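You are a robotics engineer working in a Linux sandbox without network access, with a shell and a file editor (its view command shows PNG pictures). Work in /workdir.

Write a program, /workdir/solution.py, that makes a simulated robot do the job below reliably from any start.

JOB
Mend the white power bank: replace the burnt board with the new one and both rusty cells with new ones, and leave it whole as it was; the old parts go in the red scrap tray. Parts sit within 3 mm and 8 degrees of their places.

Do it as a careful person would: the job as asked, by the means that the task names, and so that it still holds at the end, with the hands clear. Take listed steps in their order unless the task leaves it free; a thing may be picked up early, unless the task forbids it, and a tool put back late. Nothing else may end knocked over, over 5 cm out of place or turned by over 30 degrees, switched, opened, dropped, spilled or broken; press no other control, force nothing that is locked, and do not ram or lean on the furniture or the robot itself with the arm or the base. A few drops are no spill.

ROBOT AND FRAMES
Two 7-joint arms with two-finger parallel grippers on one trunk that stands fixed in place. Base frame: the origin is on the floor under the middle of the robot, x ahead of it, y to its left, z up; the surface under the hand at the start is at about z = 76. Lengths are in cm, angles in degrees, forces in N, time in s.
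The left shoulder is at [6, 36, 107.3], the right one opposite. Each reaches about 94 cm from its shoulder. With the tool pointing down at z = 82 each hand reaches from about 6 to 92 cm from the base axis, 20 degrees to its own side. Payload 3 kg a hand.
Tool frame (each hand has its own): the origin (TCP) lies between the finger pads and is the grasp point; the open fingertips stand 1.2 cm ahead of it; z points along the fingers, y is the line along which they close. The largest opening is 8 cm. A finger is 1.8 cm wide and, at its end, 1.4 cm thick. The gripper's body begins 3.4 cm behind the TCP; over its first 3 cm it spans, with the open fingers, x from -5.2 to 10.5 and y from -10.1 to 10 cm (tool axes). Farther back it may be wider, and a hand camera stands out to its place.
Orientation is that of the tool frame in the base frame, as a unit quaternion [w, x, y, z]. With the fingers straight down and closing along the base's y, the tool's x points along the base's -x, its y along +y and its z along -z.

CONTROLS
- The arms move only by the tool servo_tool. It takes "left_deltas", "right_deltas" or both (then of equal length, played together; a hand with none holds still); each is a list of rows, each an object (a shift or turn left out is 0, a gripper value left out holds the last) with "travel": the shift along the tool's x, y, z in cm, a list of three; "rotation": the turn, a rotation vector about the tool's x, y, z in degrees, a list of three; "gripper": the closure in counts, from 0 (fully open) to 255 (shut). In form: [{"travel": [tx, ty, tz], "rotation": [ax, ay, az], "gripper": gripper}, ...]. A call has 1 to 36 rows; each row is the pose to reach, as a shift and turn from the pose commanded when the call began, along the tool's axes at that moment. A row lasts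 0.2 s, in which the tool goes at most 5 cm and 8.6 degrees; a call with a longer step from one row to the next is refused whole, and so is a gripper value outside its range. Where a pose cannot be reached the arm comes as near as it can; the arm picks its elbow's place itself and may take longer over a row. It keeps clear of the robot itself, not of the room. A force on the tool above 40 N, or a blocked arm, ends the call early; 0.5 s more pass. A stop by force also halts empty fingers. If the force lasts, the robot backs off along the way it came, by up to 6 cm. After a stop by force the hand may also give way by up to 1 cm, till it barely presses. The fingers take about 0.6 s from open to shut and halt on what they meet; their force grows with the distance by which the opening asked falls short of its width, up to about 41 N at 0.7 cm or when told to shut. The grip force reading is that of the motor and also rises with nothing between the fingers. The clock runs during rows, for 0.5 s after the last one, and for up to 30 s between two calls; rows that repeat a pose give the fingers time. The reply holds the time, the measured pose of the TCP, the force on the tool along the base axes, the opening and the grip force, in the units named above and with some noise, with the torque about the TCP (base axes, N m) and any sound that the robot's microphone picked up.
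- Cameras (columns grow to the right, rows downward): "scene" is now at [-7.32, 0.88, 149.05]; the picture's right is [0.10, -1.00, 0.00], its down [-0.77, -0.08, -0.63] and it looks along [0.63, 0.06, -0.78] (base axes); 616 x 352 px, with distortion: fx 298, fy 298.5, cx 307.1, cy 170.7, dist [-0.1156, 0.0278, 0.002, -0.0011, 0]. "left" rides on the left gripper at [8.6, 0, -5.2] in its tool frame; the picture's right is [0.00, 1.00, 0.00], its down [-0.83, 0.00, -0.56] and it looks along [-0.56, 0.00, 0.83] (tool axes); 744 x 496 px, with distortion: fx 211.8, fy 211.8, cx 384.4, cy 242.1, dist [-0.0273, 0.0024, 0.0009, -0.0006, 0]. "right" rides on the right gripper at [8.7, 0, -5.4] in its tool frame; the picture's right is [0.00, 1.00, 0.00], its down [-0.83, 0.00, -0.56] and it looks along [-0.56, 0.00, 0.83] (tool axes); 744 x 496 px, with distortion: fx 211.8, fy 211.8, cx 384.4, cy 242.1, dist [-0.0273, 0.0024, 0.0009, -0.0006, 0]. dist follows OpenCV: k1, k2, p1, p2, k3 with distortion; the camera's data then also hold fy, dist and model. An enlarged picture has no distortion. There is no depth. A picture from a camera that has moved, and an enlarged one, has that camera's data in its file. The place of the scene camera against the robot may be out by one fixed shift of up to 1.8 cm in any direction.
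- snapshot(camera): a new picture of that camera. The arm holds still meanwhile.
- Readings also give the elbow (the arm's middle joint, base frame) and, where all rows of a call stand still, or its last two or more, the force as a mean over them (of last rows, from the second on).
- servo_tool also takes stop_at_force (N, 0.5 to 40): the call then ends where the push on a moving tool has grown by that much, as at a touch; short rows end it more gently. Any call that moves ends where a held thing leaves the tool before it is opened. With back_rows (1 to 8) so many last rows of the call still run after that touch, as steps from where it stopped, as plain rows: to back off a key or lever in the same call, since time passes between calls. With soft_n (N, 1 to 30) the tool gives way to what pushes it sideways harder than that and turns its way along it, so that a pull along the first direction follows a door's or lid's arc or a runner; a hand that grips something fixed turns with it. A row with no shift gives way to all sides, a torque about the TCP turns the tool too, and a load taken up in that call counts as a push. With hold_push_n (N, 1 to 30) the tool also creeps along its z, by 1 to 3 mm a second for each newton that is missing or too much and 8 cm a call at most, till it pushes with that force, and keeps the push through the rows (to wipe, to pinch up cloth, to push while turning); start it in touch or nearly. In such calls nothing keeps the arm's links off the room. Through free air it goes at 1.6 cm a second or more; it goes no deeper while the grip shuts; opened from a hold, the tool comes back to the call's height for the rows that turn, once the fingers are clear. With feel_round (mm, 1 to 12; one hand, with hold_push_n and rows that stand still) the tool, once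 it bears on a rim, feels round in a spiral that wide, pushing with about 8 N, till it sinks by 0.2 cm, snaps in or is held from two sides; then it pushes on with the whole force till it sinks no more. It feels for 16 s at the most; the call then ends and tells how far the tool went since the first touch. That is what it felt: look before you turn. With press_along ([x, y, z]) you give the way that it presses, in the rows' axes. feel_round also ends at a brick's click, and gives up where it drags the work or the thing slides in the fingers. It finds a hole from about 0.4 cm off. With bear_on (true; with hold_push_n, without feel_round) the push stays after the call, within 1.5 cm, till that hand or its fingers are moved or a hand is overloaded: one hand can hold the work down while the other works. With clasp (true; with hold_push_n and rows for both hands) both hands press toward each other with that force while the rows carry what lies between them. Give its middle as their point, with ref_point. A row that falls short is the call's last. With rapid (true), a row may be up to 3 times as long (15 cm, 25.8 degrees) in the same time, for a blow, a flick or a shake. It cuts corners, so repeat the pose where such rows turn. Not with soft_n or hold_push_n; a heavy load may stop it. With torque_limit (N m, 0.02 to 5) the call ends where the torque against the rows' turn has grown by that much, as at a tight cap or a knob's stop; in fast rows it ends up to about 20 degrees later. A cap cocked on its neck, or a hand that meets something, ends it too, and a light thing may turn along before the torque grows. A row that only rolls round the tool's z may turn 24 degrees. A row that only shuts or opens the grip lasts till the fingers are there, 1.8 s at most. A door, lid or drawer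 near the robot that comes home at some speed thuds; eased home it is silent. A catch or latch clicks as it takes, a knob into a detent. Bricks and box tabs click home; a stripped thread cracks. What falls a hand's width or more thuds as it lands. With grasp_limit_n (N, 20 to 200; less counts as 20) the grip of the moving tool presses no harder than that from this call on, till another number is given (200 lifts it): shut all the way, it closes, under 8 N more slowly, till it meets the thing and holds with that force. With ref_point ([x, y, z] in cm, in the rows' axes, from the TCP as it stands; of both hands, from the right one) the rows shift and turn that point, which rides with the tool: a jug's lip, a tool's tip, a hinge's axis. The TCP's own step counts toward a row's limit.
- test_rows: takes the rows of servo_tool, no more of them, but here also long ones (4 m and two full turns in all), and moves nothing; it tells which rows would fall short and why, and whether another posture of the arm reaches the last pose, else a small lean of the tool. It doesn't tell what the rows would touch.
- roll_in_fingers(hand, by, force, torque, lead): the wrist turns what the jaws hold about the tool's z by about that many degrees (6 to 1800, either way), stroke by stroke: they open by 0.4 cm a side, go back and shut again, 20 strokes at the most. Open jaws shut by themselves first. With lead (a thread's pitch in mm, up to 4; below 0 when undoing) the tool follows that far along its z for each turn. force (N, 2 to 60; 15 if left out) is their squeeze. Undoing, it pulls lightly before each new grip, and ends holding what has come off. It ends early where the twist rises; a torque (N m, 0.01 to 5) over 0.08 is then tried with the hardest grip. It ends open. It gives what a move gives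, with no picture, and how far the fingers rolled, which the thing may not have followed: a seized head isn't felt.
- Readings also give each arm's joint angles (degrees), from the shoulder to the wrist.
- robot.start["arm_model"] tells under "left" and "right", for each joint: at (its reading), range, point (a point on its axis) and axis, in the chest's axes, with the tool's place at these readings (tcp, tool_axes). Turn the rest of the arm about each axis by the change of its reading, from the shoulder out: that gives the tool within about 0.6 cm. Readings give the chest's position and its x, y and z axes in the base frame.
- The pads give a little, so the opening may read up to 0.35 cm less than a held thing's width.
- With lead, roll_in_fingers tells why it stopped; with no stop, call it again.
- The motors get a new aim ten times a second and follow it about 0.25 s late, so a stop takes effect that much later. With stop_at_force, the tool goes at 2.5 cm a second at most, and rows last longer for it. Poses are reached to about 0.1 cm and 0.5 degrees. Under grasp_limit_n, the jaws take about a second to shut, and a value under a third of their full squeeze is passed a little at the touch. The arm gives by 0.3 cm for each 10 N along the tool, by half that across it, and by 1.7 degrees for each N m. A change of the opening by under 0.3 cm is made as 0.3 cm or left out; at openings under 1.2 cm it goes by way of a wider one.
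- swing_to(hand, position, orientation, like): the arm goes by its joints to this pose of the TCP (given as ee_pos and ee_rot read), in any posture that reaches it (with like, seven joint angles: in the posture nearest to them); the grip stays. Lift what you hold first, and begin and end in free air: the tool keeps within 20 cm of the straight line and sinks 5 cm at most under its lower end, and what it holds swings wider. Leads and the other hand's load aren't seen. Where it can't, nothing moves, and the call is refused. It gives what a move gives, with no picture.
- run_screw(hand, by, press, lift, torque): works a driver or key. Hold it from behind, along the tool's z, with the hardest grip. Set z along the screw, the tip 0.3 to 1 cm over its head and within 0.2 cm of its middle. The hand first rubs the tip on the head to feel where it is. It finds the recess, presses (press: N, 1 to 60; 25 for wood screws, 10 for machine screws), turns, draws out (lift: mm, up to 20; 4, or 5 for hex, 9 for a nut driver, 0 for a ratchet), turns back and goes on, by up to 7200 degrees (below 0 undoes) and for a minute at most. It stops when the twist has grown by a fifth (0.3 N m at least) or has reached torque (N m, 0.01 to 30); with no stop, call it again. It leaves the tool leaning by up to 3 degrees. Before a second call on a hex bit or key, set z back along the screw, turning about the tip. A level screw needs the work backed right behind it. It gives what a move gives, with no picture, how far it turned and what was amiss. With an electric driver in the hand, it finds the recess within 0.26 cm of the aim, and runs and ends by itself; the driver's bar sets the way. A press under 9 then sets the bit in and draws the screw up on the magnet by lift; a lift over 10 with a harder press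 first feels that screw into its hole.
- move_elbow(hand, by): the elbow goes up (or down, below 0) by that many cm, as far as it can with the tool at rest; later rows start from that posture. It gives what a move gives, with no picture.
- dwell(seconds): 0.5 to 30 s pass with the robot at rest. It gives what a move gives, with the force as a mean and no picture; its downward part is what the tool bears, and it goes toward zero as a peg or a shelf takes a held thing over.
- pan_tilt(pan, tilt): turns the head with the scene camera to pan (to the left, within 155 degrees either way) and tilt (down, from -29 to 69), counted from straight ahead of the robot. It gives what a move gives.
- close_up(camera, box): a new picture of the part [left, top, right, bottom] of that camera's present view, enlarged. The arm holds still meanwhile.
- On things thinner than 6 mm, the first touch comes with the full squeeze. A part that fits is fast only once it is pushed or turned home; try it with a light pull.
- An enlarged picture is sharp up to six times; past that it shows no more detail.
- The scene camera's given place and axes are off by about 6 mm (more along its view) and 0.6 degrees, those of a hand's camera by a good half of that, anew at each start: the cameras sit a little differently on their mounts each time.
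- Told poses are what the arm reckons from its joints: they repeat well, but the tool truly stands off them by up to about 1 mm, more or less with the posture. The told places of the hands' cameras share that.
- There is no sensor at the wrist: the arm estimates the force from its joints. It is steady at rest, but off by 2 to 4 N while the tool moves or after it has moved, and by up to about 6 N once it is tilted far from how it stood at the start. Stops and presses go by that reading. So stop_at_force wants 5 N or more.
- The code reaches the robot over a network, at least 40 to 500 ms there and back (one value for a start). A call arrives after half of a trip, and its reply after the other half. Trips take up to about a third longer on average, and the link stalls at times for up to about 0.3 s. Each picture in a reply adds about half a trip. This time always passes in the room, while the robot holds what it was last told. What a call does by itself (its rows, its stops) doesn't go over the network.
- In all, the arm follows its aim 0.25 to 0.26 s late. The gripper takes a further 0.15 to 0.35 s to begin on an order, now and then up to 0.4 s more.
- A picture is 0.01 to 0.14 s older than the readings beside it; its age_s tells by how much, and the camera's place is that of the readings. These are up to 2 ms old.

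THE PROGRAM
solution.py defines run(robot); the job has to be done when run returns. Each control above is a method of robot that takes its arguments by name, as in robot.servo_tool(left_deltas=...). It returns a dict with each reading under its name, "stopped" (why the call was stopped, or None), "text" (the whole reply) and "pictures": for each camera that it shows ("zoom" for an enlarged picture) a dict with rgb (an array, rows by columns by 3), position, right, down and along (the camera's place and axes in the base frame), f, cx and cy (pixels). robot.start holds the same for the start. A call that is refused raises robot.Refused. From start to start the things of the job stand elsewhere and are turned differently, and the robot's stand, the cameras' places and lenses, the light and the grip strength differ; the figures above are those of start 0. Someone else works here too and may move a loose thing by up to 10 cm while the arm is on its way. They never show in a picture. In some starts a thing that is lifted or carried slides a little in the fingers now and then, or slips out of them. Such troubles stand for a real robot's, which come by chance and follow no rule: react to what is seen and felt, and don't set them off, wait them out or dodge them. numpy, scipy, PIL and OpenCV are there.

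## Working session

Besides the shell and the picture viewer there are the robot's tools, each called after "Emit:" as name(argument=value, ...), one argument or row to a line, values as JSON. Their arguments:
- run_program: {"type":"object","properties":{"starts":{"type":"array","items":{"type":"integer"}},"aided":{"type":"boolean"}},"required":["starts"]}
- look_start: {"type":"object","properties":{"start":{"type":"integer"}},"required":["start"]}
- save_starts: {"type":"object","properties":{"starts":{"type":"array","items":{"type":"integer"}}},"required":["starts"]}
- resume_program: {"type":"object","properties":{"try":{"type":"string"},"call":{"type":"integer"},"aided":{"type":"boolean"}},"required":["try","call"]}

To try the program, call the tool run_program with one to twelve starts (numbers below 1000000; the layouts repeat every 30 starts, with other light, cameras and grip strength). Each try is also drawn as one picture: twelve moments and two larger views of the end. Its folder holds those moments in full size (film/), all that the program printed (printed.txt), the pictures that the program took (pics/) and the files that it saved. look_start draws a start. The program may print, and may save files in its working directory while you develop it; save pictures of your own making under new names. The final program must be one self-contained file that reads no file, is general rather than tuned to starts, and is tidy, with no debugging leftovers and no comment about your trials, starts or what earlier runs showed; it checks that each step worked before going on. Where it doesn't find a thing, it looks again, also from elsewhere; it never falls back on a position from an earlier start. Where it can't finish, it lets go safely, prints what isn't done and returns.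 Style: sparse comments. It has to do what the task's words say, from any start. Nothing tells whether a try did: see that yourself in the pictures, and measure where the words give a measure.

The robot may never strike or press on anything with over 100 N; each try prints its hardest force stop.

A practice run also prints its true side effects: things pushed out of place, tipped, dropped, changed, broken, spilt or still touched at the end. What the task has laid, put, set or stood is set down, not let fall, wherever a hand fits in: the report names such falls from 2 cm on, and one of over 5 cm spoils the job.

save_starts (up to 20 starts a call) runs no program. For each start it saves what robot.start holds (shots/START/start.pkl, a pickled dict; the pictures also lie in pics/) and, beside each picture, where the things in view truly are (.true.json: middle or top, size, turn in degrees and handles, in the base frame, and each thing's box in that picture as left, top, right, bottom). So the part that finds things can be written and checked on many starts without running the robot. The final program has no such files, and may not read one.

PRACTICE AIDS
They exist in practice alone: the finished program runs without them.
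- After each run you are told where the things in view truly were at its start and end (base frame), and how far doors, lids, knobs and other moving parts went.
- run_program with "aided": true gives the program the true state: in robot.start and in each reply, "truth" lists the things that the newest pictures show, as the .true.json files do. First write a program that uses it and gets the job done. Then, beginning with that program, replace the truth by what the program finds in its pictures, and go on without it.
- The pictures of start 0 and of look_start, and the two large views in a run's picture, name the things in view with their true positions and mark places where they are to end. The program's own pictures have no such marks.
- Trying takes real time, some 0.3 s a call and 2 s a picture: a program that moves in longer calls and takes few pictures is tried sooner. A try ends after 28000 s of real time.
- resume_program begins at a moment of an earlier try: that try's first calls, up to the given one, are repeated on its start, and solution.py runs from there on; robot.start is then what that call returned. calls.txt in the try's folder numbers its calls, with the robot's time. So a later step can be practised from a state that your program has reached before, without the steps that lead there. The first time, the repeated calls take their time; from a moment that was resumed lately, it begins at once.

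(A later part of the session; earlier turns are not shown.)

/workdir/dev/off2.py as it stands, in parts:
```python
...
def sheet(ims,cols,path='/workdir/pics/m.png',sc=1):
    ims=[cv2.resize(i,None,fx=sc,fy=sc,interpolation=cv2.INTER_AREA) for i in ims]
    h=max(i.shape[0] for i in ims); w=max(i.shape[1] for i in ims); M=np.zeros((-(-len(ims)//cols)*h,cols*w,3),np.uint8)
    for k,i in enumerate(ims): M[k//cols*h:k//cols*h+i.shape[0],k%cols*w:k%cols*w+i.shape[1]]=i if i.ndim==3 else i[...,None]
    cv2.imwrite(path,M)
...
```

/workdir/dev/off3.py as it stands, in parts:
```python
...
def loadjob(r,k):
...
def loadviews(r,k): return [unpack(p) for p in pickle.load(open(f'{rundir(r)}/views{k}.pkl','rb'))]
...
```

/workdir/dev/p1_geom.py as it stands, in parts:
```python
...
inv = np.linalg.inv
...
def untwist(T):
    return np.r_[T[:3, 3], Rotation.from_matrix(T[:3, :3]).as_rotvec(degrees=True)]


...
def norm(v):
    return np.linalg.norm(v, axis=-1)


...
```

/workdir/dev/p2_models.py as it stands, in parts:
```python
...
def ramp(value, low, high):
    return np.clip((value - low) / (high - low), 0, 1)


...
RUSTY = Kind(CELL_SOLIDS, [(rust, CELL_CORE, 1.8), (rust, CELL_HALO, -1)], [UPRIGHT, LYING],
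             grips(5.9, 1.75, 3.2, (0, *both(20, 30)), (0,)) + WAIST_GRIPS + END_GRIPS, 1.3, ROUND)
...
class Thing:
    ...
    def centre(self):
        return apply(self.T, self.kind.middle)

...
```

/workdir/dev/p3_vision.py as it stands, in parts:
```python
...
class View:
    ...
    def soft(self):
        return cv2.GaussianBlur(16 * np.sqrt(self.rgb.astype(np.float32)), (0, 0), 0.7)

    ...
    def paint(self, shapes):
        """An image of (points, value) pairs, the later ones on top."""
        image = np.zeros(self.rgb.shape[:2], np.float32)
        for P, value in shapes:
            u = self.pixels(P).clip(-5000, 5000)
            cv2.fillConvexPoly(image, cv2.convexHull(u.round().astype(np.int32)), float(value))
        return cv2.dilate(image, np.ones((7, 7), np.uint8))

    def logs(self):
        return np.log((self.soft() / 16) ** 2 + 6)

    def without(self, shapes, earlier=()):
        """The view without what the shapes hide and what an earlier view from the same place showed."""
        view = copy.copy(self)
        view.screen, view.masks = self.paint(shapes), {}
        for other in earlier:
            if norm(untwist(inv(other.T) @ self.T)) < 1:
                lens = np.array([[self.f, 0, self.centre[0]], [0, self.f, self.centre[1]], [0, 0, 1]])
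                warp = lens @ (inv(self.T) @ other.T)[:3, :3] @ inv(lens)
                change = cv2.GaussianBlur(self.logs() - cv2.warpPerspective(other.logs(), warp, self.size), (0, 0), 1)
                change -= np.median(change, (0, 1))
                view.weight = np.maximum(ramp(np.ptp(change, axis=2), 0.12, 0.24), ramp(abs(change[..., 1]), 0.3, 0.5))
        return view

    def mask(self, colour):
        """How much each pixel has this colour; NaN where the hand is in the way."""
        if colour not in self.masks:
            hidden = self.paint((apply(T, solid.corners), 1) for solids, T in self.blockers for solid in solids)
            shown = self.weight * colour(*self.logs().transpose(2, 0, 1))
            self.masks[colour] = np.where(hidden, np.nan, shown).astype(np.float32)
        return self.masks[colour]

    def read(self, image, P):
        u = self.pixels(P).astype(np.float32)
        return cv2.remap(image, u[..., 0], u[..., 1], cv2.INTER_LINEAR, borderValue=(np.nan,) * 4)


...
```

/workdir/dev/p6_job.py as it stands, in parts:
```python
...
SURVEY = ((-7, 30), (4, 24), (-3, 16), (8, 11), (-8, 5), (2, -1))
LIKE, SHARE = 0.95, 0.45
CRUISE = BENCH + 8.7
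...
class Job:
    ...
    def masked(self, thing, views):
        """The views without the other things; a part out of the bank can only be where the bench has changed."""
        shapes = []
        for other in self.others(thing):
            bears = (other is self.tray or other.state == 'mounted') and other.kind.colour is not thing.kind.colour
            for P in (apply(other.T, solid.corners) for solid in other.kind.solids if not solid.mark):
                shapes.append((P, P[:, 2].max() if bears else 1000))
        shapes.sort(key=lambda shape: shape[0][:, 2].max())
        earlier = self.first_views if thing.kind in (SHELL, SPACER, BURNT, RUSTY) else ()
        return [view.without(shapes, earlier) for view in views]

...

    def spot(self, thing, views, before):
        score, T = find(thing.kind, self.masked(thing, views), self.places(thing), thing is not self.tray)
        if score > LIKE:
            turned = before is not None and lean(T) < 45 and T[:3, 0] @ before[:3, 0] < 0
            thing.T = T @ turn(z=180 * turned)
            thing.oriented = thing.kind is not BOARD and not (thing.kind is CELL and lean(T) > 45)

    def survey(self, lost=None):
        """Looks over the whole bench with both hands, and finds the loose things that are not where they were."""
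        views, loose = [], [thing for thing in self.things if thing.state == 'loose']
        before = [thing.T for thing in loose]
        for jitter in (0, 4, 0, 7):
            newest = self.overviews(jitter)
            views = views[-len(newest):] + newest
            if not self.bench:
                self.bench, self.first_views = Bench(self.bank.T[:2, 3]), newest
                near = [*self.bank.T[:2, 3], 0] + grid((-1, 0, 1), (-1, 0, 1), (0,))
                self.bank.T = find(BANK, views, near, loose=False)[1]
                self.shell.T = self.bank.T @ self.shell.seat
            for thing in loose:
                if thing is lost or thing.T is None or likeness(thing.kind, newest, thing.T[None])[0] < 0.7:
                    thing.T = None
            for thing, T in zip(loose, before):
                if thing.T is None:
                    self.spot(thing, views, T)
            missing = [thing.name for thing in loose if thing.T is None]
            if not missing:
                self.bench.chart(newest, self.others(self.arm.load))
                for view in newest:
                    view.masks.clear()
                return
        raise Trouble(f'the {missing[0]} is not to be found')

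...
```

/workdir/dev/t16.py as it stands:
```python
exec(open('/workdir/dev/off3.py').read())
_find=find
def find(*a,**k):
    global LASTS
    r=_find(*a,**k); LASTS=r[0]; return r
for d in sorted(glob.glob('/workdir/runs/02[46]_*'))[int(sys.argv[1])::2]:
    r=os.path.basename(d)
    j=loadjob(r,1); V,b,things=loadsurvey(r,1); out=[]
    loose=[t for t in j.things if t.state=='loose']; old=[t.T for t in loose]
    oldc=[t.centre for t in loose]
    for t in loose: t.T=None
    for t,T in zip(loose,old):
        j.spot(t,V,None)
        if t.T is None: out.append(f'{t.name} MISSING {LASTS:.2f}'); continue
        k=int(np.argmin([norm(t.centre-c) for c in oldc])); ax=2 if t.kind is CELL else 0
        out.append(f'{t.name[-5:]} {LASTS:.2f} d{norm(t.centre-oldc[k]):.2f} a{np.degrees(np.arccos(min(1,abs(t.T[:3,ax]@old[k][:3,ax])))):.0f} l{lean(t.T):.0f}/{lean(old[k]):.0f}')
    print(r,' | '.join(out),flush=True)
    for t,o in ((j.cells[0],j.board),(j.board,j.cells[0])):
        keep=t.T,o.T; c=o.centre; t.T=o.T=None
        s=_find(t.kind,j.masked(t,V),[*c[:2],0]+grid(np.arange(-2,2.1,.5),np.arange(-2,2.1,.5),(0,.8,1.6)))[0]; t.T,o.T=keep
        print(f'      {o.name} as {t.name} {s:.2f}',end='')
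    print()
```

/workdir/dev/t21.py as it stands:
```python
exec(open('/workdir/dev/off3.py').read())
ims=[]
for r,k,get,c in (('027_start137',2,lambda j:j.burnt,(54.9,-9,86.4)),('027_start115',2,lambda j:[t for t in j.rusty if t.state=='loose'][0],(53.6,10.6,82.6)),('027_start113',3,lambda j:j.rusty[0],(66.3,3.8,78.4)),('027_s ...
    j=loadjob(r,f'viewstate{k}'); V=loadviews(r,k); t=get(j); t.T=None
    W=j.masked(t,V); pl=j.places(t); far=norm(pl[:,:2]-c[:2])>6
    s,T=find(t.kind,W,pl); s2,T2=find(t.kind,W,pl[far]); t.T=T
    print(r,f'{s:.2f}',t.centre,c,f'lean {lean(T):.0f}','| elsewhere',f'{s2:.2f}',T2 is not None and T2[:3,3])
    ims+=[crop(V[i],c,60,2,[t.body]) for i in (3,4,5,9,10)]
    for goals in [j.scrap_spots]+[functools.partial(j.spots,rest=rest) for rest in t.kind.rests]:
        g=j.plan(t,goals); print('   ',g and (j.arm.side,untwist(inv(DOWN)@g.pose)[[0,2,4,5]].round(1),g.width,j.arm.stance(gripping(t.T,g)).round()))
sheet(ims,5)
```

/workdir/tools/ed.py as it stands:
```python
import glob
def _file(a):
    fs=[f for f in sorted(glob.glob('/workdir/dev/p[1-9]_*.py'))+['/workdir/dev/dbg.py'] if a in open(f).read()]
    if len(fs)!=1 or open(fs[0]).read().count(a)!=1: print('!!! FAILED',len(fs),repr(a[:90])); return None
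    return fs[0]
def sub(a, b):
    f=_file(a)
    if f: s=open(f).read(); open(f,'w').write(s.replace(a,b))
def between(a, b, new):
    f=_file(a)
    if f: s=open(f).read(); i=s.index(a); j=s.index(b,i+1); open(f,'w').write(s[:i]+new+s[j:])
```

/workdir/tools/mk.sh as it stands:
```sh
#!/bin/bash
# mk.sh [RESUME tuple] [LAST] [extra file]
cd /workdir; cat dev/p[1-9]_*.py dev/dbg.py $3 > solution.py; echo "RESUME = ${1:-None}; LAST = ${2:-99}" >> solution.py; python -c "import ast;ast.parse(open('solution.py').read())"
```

```bash
cd /workdir && cp -r dev dev_bak_1055 && time python dev/t21.py; cat dev/off2.py
```

```text
027_start137 1.16 [54.98  -8.902 86.591] (54.9, -9, 86.4) lean 25 | elsewhere 0.16 [ 46.083 -43.273  76.129]
    ('right', array([-0. , -1.6,  0. ,  0. ]), 0.24, array([55., -9., 88., -0., 25., 91.]))
    ('right', array([-0. , -1.6,  0. ,  0. ]), 0.24, array([55., -9., 88., -0., 25., 91.]))
027_start115 0.86 [53.062 10.765 82.929] (53.6, 10.6, 82.6) lean 19 | elsewhere 0.84 [ 71.329 -37.543  76.876]
    ('left', array([-0. , -5.9, 30. ,  0. ]), 1.75, array([ 52.,  11.,  85.,   8.,   8., -37.]))
    ('left', array([-0. , -5.9,  0. ,  0. ]), 1.75, array([ 52.,  11.,  85., -10., -16., -82.]))
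    None
027_start113 0.81 [65.359  3.482 79.041] (66.3, 3.8, 78.4) lean 40 | elsewhere 0.70 [ 74.249 -36.92   77.299]
    ('left', array([-0. , -4.7, 60. ,  0. ]), 1.75, array([ 64.,   3.,  80.,  -2.,  21., -12.]))
    None
    None
027_start120 1.26 [ 47.092 -19.753  79.279] (57, 16.5, 76.9) lean 5 | elsewhere 1.26 [ 47.026 -19.998  76.086]
    ('right', array([ -0. ,  -5.9, -20. ,   0. ]), 1.75, array([ 47., -20.,  82.,  15.,  -0.,  88.]))
    ('left', array([-0. , -5.9,  0. ,  0. ]), 1.75, array([ 47., -20.,  82.,  -5.,   0., -92.]))
    None
import sys,json,glob,pickle,time,os
for p in sorted(glob.glob('/workdir/dev/p[1-9]_*.py')): exec(compile(open(p).read(),p,'exec'))
np.set_printoptions(precision=3,suppress=True,linewidth=200)
def draw(v,items,scale=1,text=''):
    im=cv2.resize(v.rgb[:,:,::-1],None,fx=scale,fy=scale,interpolation=cv2.INTER_CUBIC)
    for solids,T in items:
        P,_=rims(v,solids,inv(v.T)@T,[i for i in items if i[0] is not solids])
        for u in (v.pixels(apply(T,P))+0.5)*scale-0.5: cv2.circle(im,(int(u[0]*16),int(u[1]*16)),12,(255,0,255),-1,cv2.LINE_AA,4)
    cv2.putText(im,text,(4,14),0,0.5,(0,255,255),1)
    return im
def sheet(ims,cols,path='/workdir/pics/m.png',sc=1):
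    ims=[cv2.resize(i,None,fx=sc,fy=sc,interpolation=cv2.INTER_AREA) for i in ims]
    h=max(i.shape[0] for i in ims); w=max(i.shape[1] for i in ims); M=np.zeros((-(-len(ims)//cols)*h,cols*w,3),np.uint8)
    for k,i in enumerate(ims): M[k//cols*h:k//cols*h+i.shape[0],k%cols*w:k%cols*w+i.shape[1]]=i if i.ndim==3 else i[...,None]
    cv2.imwrite(path,M)
def loadpic(path):
    j=json.load(open(path+'.json')); j['rgb']=cv2.imread(path+'.png')[:,:,::-1].copy(); return j
def truths(s):
    seen={}
    for c in ('scene','left','right'):
        for t in json.load(open(f'/workdir/shots/{s%30}/pics/000_{c}.true.json'))['things']: seen[(t['name'],tuple(t.get('centre',t.get('top'))))]=t
    return list(seen.values())
real	0m56.225s
user	0m55.746s
sys	0m6.499s
```

View /workdir/pics/m.png

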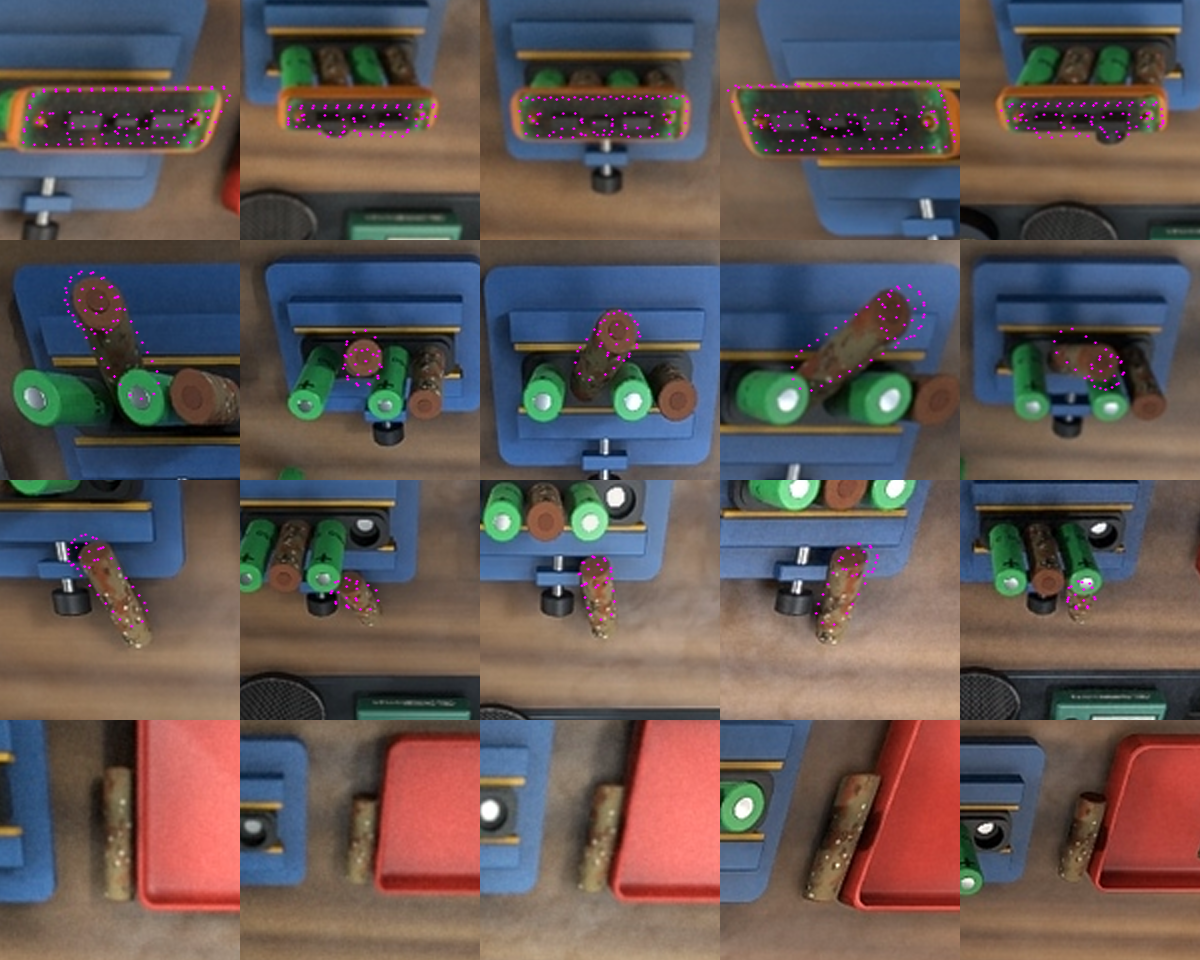

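```bash
cd /workdir && cat > dev/t22.py <<'E'
exec(open('/workdir/dev/off3.py').read())
ims=[]
for r,k,get,c,ii in (('027_start113',3,lambda j:j.rusty[0],(66.3,3.8,78.4),(3,)),('027_start120',2,lambda j:j.rusty[0],(57,16.5,76.9),(3,10))):
    j=loadjob(r,f'viewstate{k}'); V=loadviews(r,k); t=get(j); t.T=None
    W=j.masked(t,V)
    for i in ii:
        v=W[i]; m=np.nan_to_num(v.mask(rust),nan=.2)
        ims+=[v.rgb[:,:,::-1], (v.weight*np.ones(m.shape)*255).astype(np.uint8), (m*255*(1-0.7*(v.screen>0))).astype(np.uint8)]
    print([ (t.name,t.state,t.T is not None and t.centre.round()) for t in j.things])
print(ims[0].shape)
sheet(ims,3,sc=0.7)
E
python dev/t22.py
```

```text
[('power bank', 'mounted', array([60.,  1., 78.])), ('shell', 'loose', array([50., 37., 80.])), ('burnt board', 'scrapped', False), ('spacer', 'loose', array([52., -8., 77.])), ('rusty cell', 'loose', False), ('cell', 'mounted', array([60.,  2., 82.])), ('rusty cell', 'mounted', array([60., -0., 82.])), ('cell', 'mounted', array([60., -2., 82.])), ('scrap tray', 'loose', array([60., 20., 77.])), ('new cell', 'loose', array([48., -2., 79.])), ('new cell', 'loose', array([49.,  4., 79.])), ('new board', 'loose', array([ 61., -24.,  78.]))]
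[('power bank', 'mounted', array([55.,  6., 78.])), ('shell', 'loose', array([ 47., -26.,  80.])), ('burnt board', 'scrapped', False), ('spacer', 'loose', array([47., 42., 77.])), ('rusty cell', 'loose', False), ('cell', 'mounted', array([55.,  7., 82.])), ('rusty cell', 'mounted', array([55.,  5., 82.])), ('cell', 'mounted', array([55.,  3., 82.])), ('scrap tray', 'loose', array([55., 25., 77.])), ('new cell', 'loose', array([43., -9., 79.])), ('new cell', 'loose', array([43.,  4., 79.])), ('new board', 'loose', array([ 63., -18.,  78.]))]
(500, 744, 3)
```

View /workdir/pics/m.png

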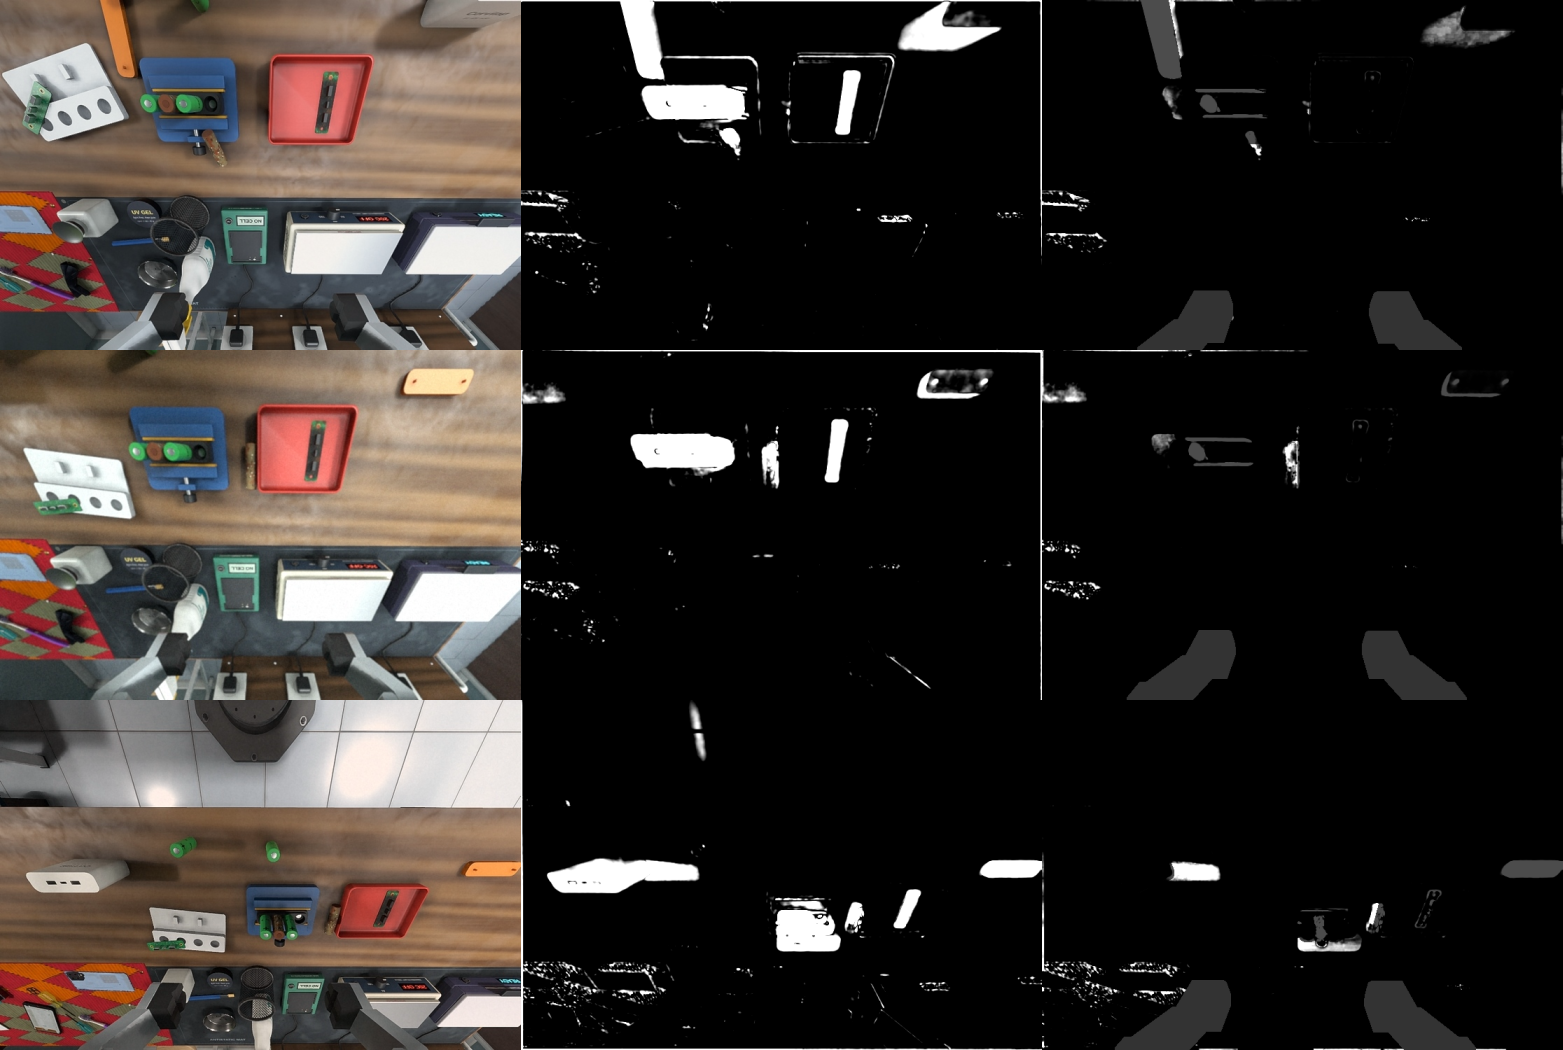

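```bash
cd /workdir && cat > dev/t22.py <<'E'
exec(open('/workdir/dev/off3.py').read())
ims=[]
def grain(g):
    return np.sqrt(cv2.GaussianBlur((g-cv2.GaussianBlur(g,(0,0),1.5))**2,(0,0),1.5))
for r,k,get,c,ii in (('027_start113',3,lambda j:j.rusty[0],(66.3,3.8,78.4),(3,)),('027_start120',2,lambda j:j.rusty[0],(57,16.5,76.9),(3,10)),('027_start115',2,lambda j:j.rusty[0],(57,16.5,76.9),(4,))):
    j=loadjob(r,f'viewstate{k}'); V=loadviews(r,k); t=get(j); t.T=None
    for i in ii:
        self=V[i]
        for other in j.first_views:
            if norm(untwist(inv(other.T) @ self.T)) < 1:
                lens = np.array([[self.f, 0, self.centre[0]], [0, self.f, self.centre[1]], [0, 0, 1]])
                warp = lens @ (inv(self.T) @ other.T)[:3, :3] @ inv(lens)
                old=cv2.warpPerspective(other.logs(), warp, self.size); new=self.logs()
                change = cv2.GaussianBlur(new-old, (0, 0), 1)
                change -= np.median(change, (0, 1))
                g1,g0=grain(new[...,1]),grain(old[...,1]); m=np.median(g1); print(m)
                ims+=[self.rgb[:,:,::-1], (ramp(np.ptp(change,axis=2),0.0,0.24)*255).astype(np.uint8), (ramp(np.log((g1+m)/(g0+m)),0,0.8)*255).astype(np.uint8)]
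sheet(ims,3,sc=0.7)
E
python dev/t22.py
```

```text
0.01111594
0.015354067
0.01351293
0.012535248
```

View /workdir/pics/m.png

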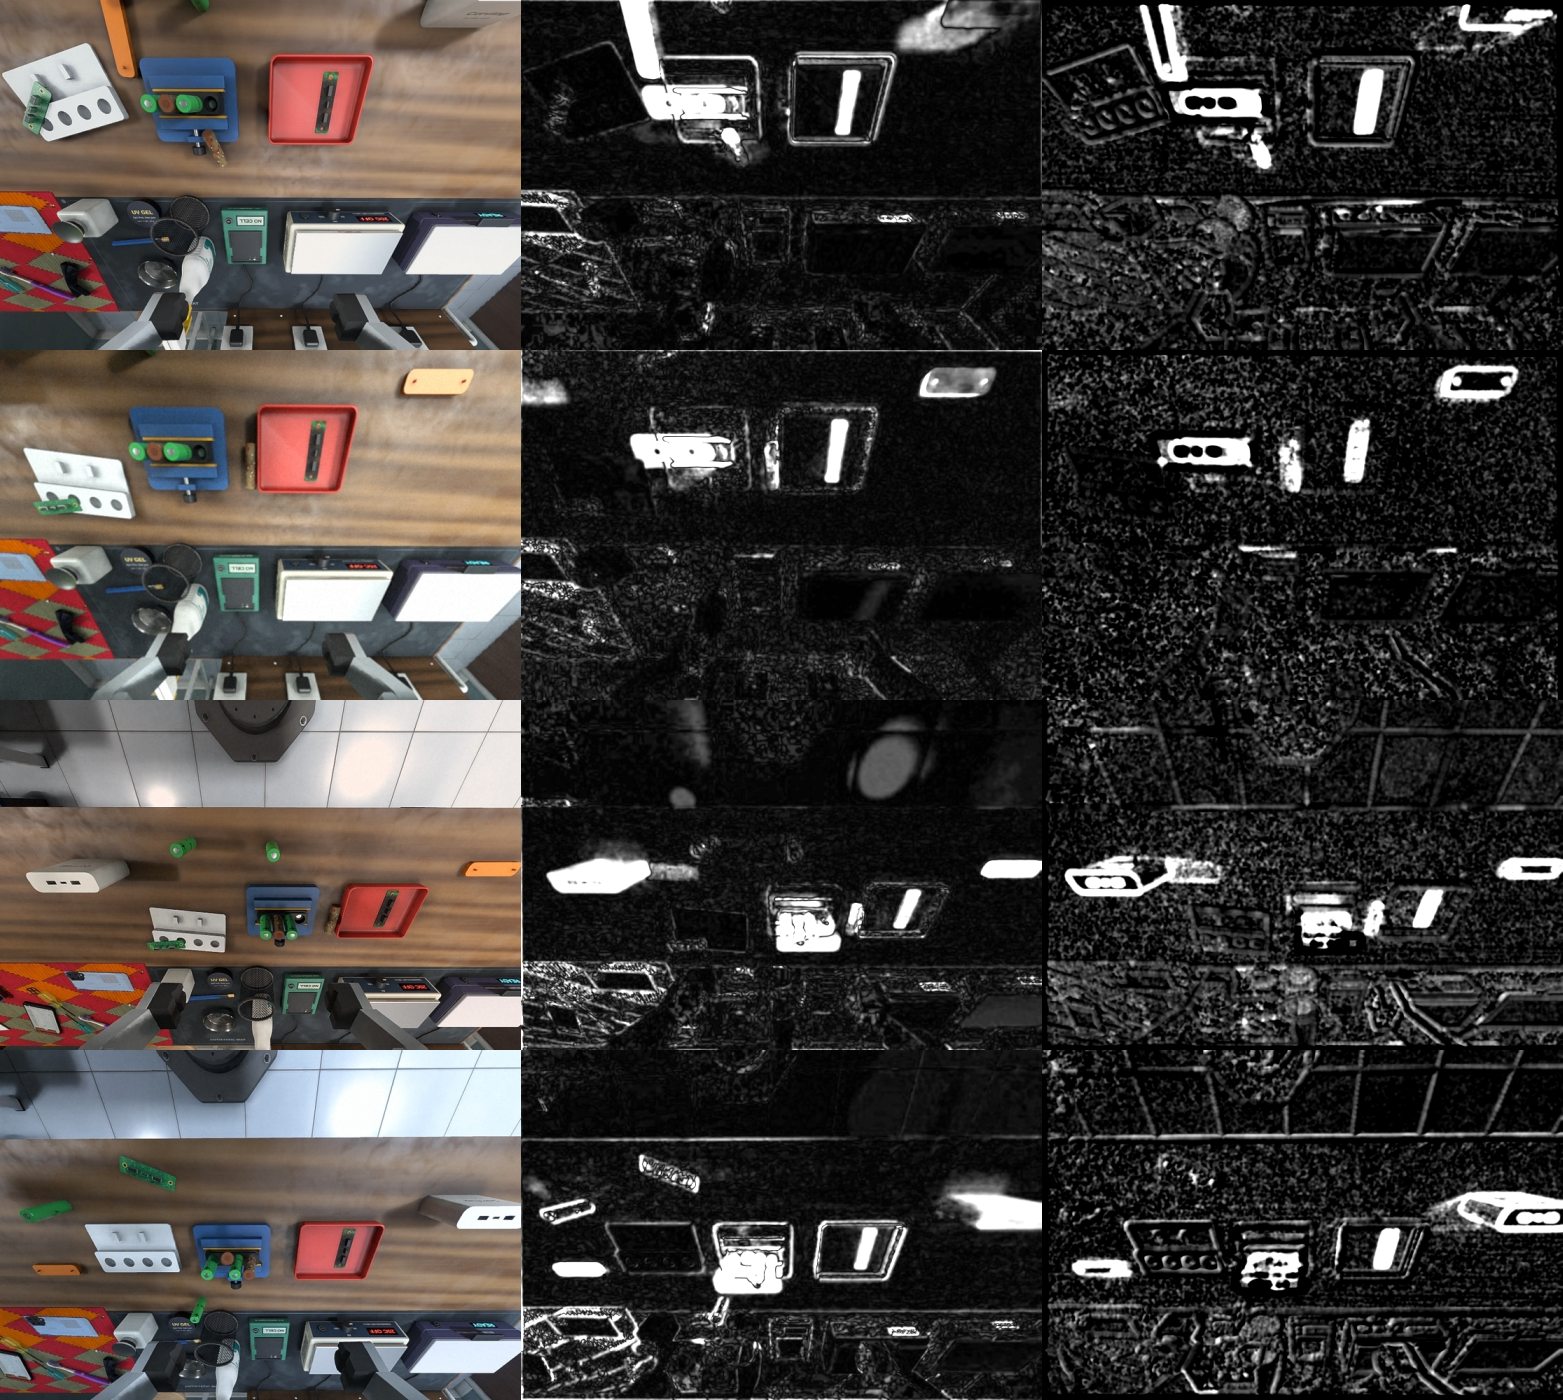

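```bash
cd /workdir && cat > /tmp/e.py <<'E'
exec(open('tools/ed.py').read())
between('''    def without(self, shapes, earlier=()):''','''    def mask(self, colour):''','''    def grain(self):
        grey = self.soft().mean(2)
        fine = np.sqrt(cv2.GaussianBlur((grey - cv2.GaussianBlur(grey, (0, 0), 1.5)) ** 2, (0, 0), 1.5))
        return np.log(fine + np.median(fine))

    def without(self, shapes, earlier, speckled):
        """The view without what the shapes hide and what an earlier view from the same place showed."""
        view = copy.copy(self)
        view.screen, view.masks = self.paint(shapes), {}
        for other in earlier:
            if norm(untwist(inv(other.T) @ self.T)) < 1:
                lens = np.array([[self.f, 0, self.centre[0]], [0, self.f, self.centre[1]], [0, 0, 1]])
                warp = lens @ (inv(self.T) @ other.T)[:3, :3] @ inv(lens)
                look = View.grain if speckled else View.logs
                change = cv2.GaussianBlur(look(self) - cv2.warpPerspective(look(other), warp, self.size), (0, 0), 1)
                change -= np.median(change, (0, 1))
                view.weight = ramp(change, 0.2, 0.55) if speckled else np.maximum(
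                    ramp(np.ptp(change, axis=2), 0.12, 0.24), ramp(abs(change[..., 1]), 0.3, 0.5))
        return view

''')
sub("view.without(shapes, earlier) for view","view.without(shapes, earlier, thing.kind is RUSTY) for view")
E
python /tmp/e.py; time python dev/t21.py
```

```text
027_start137 1.16 [54.98  -8.902 86.591] (54.9, -9, 86.4) lean 25 | elsewhere 0.16 [ 46.083 -43.273  76.129]
    ('right', array([-0. , -1.6,  0. ,  0. ]), 0.24, array([55., -9., 88., -0., 25., 91.]))
    ('right', array([-0. , -1.6,  0. ,  0. ]), 0.24, array([55., -9., 88., -0., 25., 91.]))
027_start115 0.35 [53.011  8.265 80.849] (53.6, 10.6, 82.6) lean 12 | elsewhere 0.27 [ 59.232 -19.536  76.339]
    ('left', array([-0. , -5.9, 30. ,  0. ]), 1.75, array([  53.,    9.,   83.,   19.,   -1., -103.]))
    ('left', array([-0. , -5.9,  0. ,  0. ]), 1.75, array([ 53.,   9.,  83., -10.,   6., -72.]))
    None
027_start113 0.64 [66.099  3.693 78.898] (66.3, 3.8, 78.4) lean 46 | elsewhere 0.46 [58.119 -0.003 80.169]
    ('left', array([-0. , -4.7, 75. ,  0. ]), 1.75, array([65.,  3., 80., -1., 29.,  2.]))
    None
    None
027_start120 1.08 [56.459 16.292 77.05 ] (57, 16.5, 76.9) lean 92 | elsewhere 0.84 [ 46.544 -20.194  76.738]
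    ('left', array([ -0. ,  -3.2, -69.3, -69.3]), 6.45, array([ 56.,  16.,  78.,  -0.,  -2., -90.]))
    None
    ('left', array([ -0. ,  -3.2, -69.3, -69.3]), 6.45, array([ 56.,  16.,  78.,  -0.,  -2., -90.]))
real	1m0.712s
user	0m50.036s
sys	0m15.966s
```

View /workdir/pics/m.png

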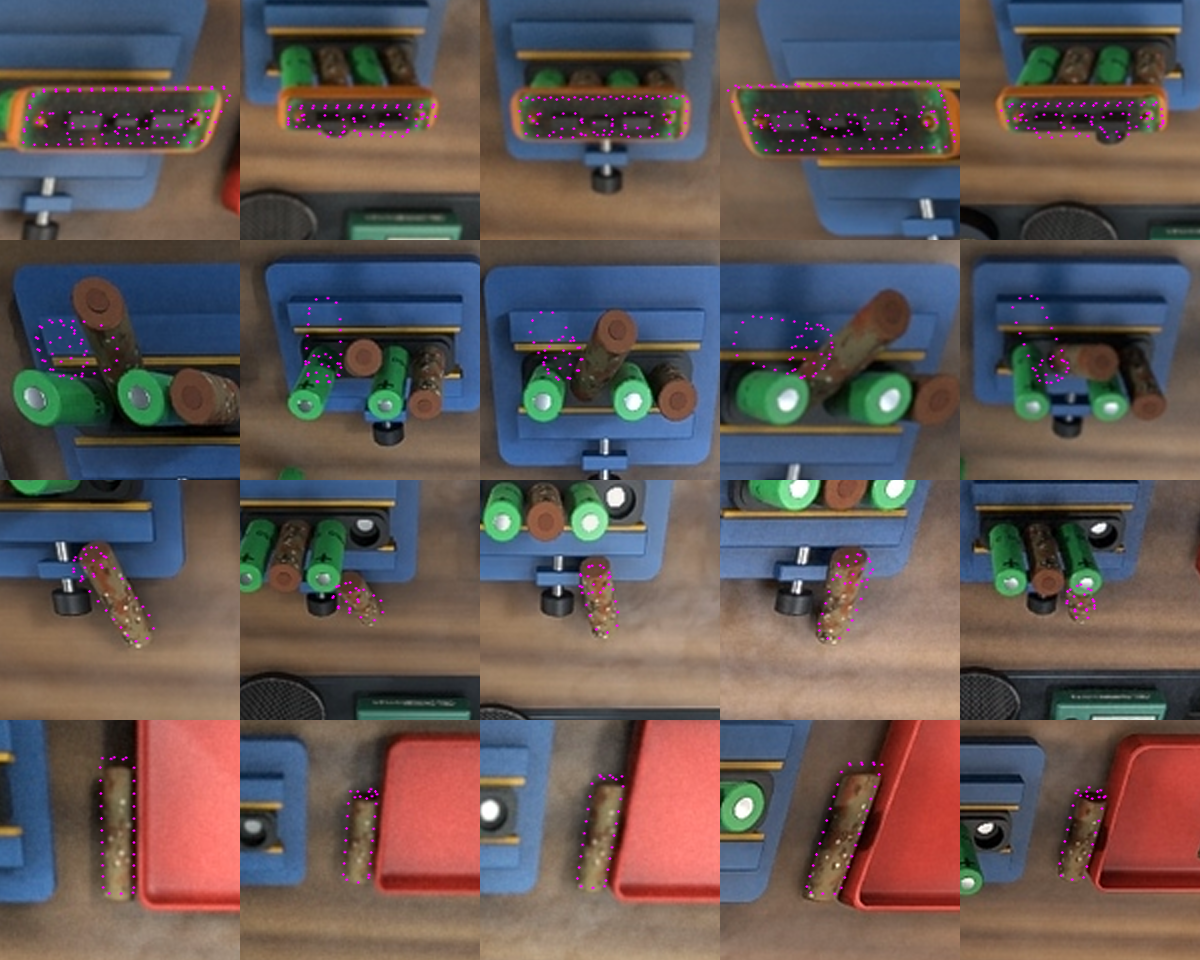

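```bash
cd /workdir && cat > /tmp/e.py <<'E'
exec(open('tools/ed.py').read())
between('''    def without(self, shapes, earlier, speckled):''','''    def mask(self, colour):''','''    def change(self, earlier, look):
        lens = np.array([[self.f, 0, self.centre[0]], [0, self.f, self.centre[1]], [0, 0, 1]])
        warp = lens @ (inv(self.T) @ earlier.T)[:3, :3] @ inv(lens)
        change = cv2.GaussianBlur(look(self) - cv2.warpPerspective(look(earlier), warp, self.size), (0, 0), 1)
        return change - np.median(change, (0, 1))

    def without(self, shapes, earlier, speckled):
        """The view without what the shapes hide and what an earlier view from the same place showed."""
        view = copy.copy(self)
        view.screen, view.masks = self.paint(shapes), {}
        for other in earlier:
            if norm(untwist(inv(other.T) @ self.T)) < 1:
                change = self.change(other, View.logs)
                hue = cv2.morphologyEx(np.ptp(change, axis=2), cv2.MORPH_OPEN, np.ones((5, 5)))
                if speckled:
                    view.weight = np.maximum(ramp(hue, 0.2, 0.32), ramp(self.change(other, View.grain), 0.2, 0.55))
                else:
                    view.weight = np.maximum(ramp(hue, 0.12, 0.24), ramp(abs(change[..., 1]), 0.3, 0.5))
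        return view

''')
E
python /tmp/e.py; time python dev/t21.py
```

```text
027_start137 1.14 [54.971 -8.949 86.631] (54.9, -9, 86.4) lean 24 | elsewhere 0.17 [ 46.095 -42.885  76.035]
    ('right', array([-0. , -1.6,  0. ,  0. ]), 0.24, array([55., -9., 88.,  1., 24., 90.]))
    ('right', array([-0. , -1.6,  0. ,  0. ]), 0.24, array([55., -9., 88.,  1., 24., 90.]))
027_start115 0.81 [53.302 10.629 82.882] (53.6, 10.6, 82.6) lean 27 | elsewhere 0.29 [ 80.688 -39.206  76.887]
    ('left', array([-0. , -5.9, 30. ,  0. ]), 1.75, array([ 52.,  11.,  85., -10.,   5.,  -1.]))
    ('left', array([-0. , -5.9,  0. ,  0. ]), 1.75, array([ 52.,  11.,  85., -10., -25.,   2.]))
    None
027_start113 0.96 [66.322  3.676 78.4  ] (66.3, 3.8, 78.4) lean 121 | elsewhere 0.64 [57.878 -0.003 79.477]
    ('right', array([  -0. ,   -1.7, -120. ,   -0. ]), 1.75, array([65.,  3., 79.,  0.,  1., -5.]))
    None
    None
027_start120 1.14 [56.418 16.279 76.929] (57, 16.5, 76.9) lean 90 | elsewhere 0.86 [ 46.681 -20.121  77.226]
    ('left', array([ -0. ,  -3.2, -69.3,  69.3]), 6.45, array([ 56.,  16.,  77.,   0.,   0., -91.]))
    None
    ('left', array([ -0. ,  -3.2, -69.3,  69.3]), 6.45, array([ 56.,  16.,  77.,   0.,   0., -91.]))
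real	0m46.169s
user	0m43.573s
sys	0m7.865s
```

View /workdir/pics/m.png

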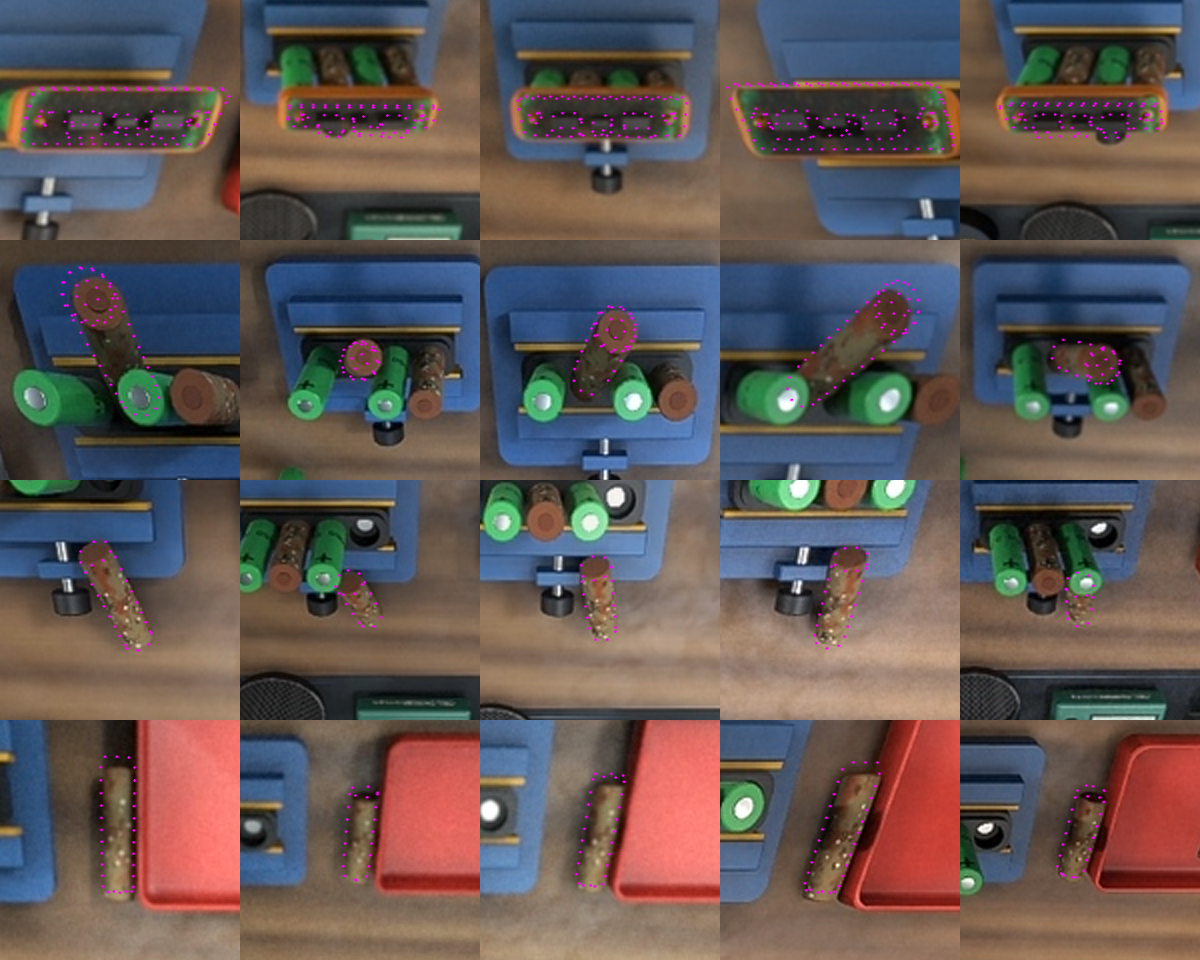

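```bash
cd /workdir && cat > /tmp/e.py <<'E'
exec(open('tools/ed.py').read())
sub("view.screen, view.masks = self.paint(shapes), {}\n","view.screen, view.masks, view.weight = self.paint(shapes), {}, np.nan if speckled else 1.0\n")
sub("def spot(self, thing, views, before):","def spot(self, thing, views, before, bar):")
sub("if score > LIKE:","if score > bar:")
sub("for jitter in (0, 4, 0, 7):","for jitter, bar in ((0, 0.95), (4, 0.8), (0, 0.7), (7, 0.6)):")
sub("self.spot(thing, views, T)","self.spot(thing, views, T, bar)")
sub("LIKE, SHARE = 0.95, 0.45","SHARE = 0.45  # of a model's edges that a picture has to show")
E
python /tmp/e.py; sed -i 's/j.spot(t,V,None)/j.spot(t,V,None,0.95)/' dev/t16.py; (python dev/t16.py 0 > /tmp/a0 2>&1 & python dev/t16.py 1 > /tmp/a1 2>&1; wait); cat /tmp/a0 /tmp/a1
```

```text
024_start63  tray 1.25 d0.29 a1 l0/0 |  cell 1.23 d0.14 a2 l1/1 |  cell 1.21 d0.18 a1 l2/1 | board 1.21 d0.06 a0 l0/0
      new board as new cell 0.61      new cell as new board 0.42
024_start65  tray 1.22 d0.29 a0 l0/0 |  cell 1.31 d0.06 a1 l2/2 |  cell 1.25 d0.33 a1 l1/0 | board 1.20 d0.07 a1 l12/11
      new board as new cell 0.74      new cell as new board 0.45
024_start67  tray 1.26 d0.25 a0 l0/0 |  cell 1.24 d0.08 a1 l1/1 |  cell 1.23 d0.03 a3 l2/1 | board 1.34 d0.09 a1 l0/1
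      new board as new cell 0.62      new cell as new board 0.50
024_start84  tray 1.26 d0.31 a0 l0/0 |  cell 1.23 d0.18 a2 l0/2 |  cell 1.18 d0.12 a2 l90/90 | board 1.11 d0.05 a1 l28/25
      new board as new cell 0.78      new cell as new board 0.38
026_start101  tray 1.25 d0.09 a0 l0/0 |  cell 1.34 d0.17 a2 l2/2 |  cell 1.31 d0.14 a0 l0/0 | board 1.30 d0.08 a1 l0/1
      new board as new cell 0.66      new cell as new board 0.50
026_start103  tray 1.23 d0.36 a0 l0/0 |  cell 1.25 d0.24 a2 l1/1 |  cell 1.24 d0.07 a2 l2/1 | board 1.34 d0.03 a2 l0/0
      new board as new cell 0.69      new cell as new board 0.48
026_start105  tray 1.25 d0.25 a0 l0/0 |  cell 1.25 d0.20 a1 l1/0 |  cell 1.13 d0.18 a3 l3/0 | board 1.12 d0.09 a2 l0/1
      new board as new cell 0.60      new cell as new board 0.47
026_start107  tray 1.27 d0.29 a1 l0/0 |  cell 1.28 d0.27 a1 l1/0 |  cell 1.24 d0.08 a1 l1/1 | board 1.13 d0.03 a2 l6/7
      new board as new cell 0.63      new cell as new board 0.56
026_start111  tray 1.26 d0.36 a1 l0/0 |  cell 1.27 d0.13 a2 l1/1 |  cell 1.27 d0.14 a1 l1/0 | board 1.27 d0.07 a0 l0/0
      new board as new cell 0.59      new cell as new board 0.50
026_start90  tray 1.24 d0.25 a0 l0/0 |  cell 1.34 d0.12 a0 l0/0 |  cell 1.25 d0.04 a1 l2/3 | board 1.22 d0.15 a1 l3/3
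      new board as new cell 0.71      new cell as new board 0.50
024_start64  tray 1.25 d0.25 a1 l0/0 |  cell 1.28 d0.29 a1 l0/1 |  cell 1.21 d0.18 a2 l3/1 | board 1.15 d0.17 a1 l11/12
      new board as new cell 0.92      new cell as new board 0.32
024_start66  tray 1.27 d0.32 a0 l0/0 |  cell 1.24 d0.08 a1 l0/1 |  cell 1.19 d0.34 a2 l2/0 | board 1.20 d0.11 a1 l0/0
      new board as new cell 0.61      new cell as new board 0.45
024_start68  tray 1.25 d0.37 a0 l0/0 |  cell 1.28 d0.16 a1 l1/2 |  cell 1.23 d0.13 a3 l1/3 | board 1.10 d0.10 a0 l0/2
      new board as new cell 0.56      new cell as new board 0.35
024_start89  tray 1.26 d0.31 a0 l0/0 |  cell 1.25 d0.16 a2 l1/0 |  cell 1.23 d0.12 a2 l88/86 | board 1.35 d0.05 a1 l0/0
      new board as new cell 0.63      new cell as new board 0.50
026_start102  tray 1.23 d0.31 a0 l0/0 |  cell 1.26 d0.20 a1 l2/1 |  cell 1.27 d0.23 a2 l3/1 | board 1.18 d0.03 a1 l4/3
      new board as new cell 0.71      new cell as new board 0.40
026_start104  tray 1.19 d0.26 a0 l0/0 |  cell 1.30 d0.17 a1 l2/1 |  cell 1.26 d0.05 a1 l1/2 | board 1.24 d0.02 a0 l0/0
      new board as new cell 0.64      new cell as new board 0.32
026_start106  tray 1.24 d0.18 a1 l0/0 |  cell 1.27 d0.17 a1 l1/2 |  cell 1.12 d0.05 a3 l4/1 | board 1.23 d0.07 a1 l21/22
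      new board as new cell 0.69      new cell as new board 0.46
026_start110  tray 1.18 d0.21 a0 l0/0 |  cell 1.30 d0.05 a1 l1/0 |  cell 1.26 d0.13 a2 l1/2 | board 1.29 d0.04 a1 l1/1
      new board as new cell 0.67      new cell as new board 0.41
026_start112  tray 1.26 d0.26 a0 l0/0 |  cell 1.24 d0.23 a3 l1/1 |  cell 1.22 d0.12 a1 l1/1 | board 1.20 d0.06 a0 l0/1
      new board as new cell 0.60      new cell as new board 0.52
026_start99  tray 1.23 d0.07 a1 l0/0 |  cell 1.26 d0.06 a2 l1/1 |  cell 1.26 d0.05 a2 l2/1 | board 1.29 d0.05 a1 l2/0
      new board as new cell 0.71      new cell as new board 0.45
```

```bash
cd /workdir && tools/mk.sh && tail -2 solution.py && df -h . | tail -1 && du -sh runs
```

```text
    LOG('END')
RESUME = None; LAST = 99
/dev/vda        252G  8.5G   73G  11% /
6.9G	runs
```

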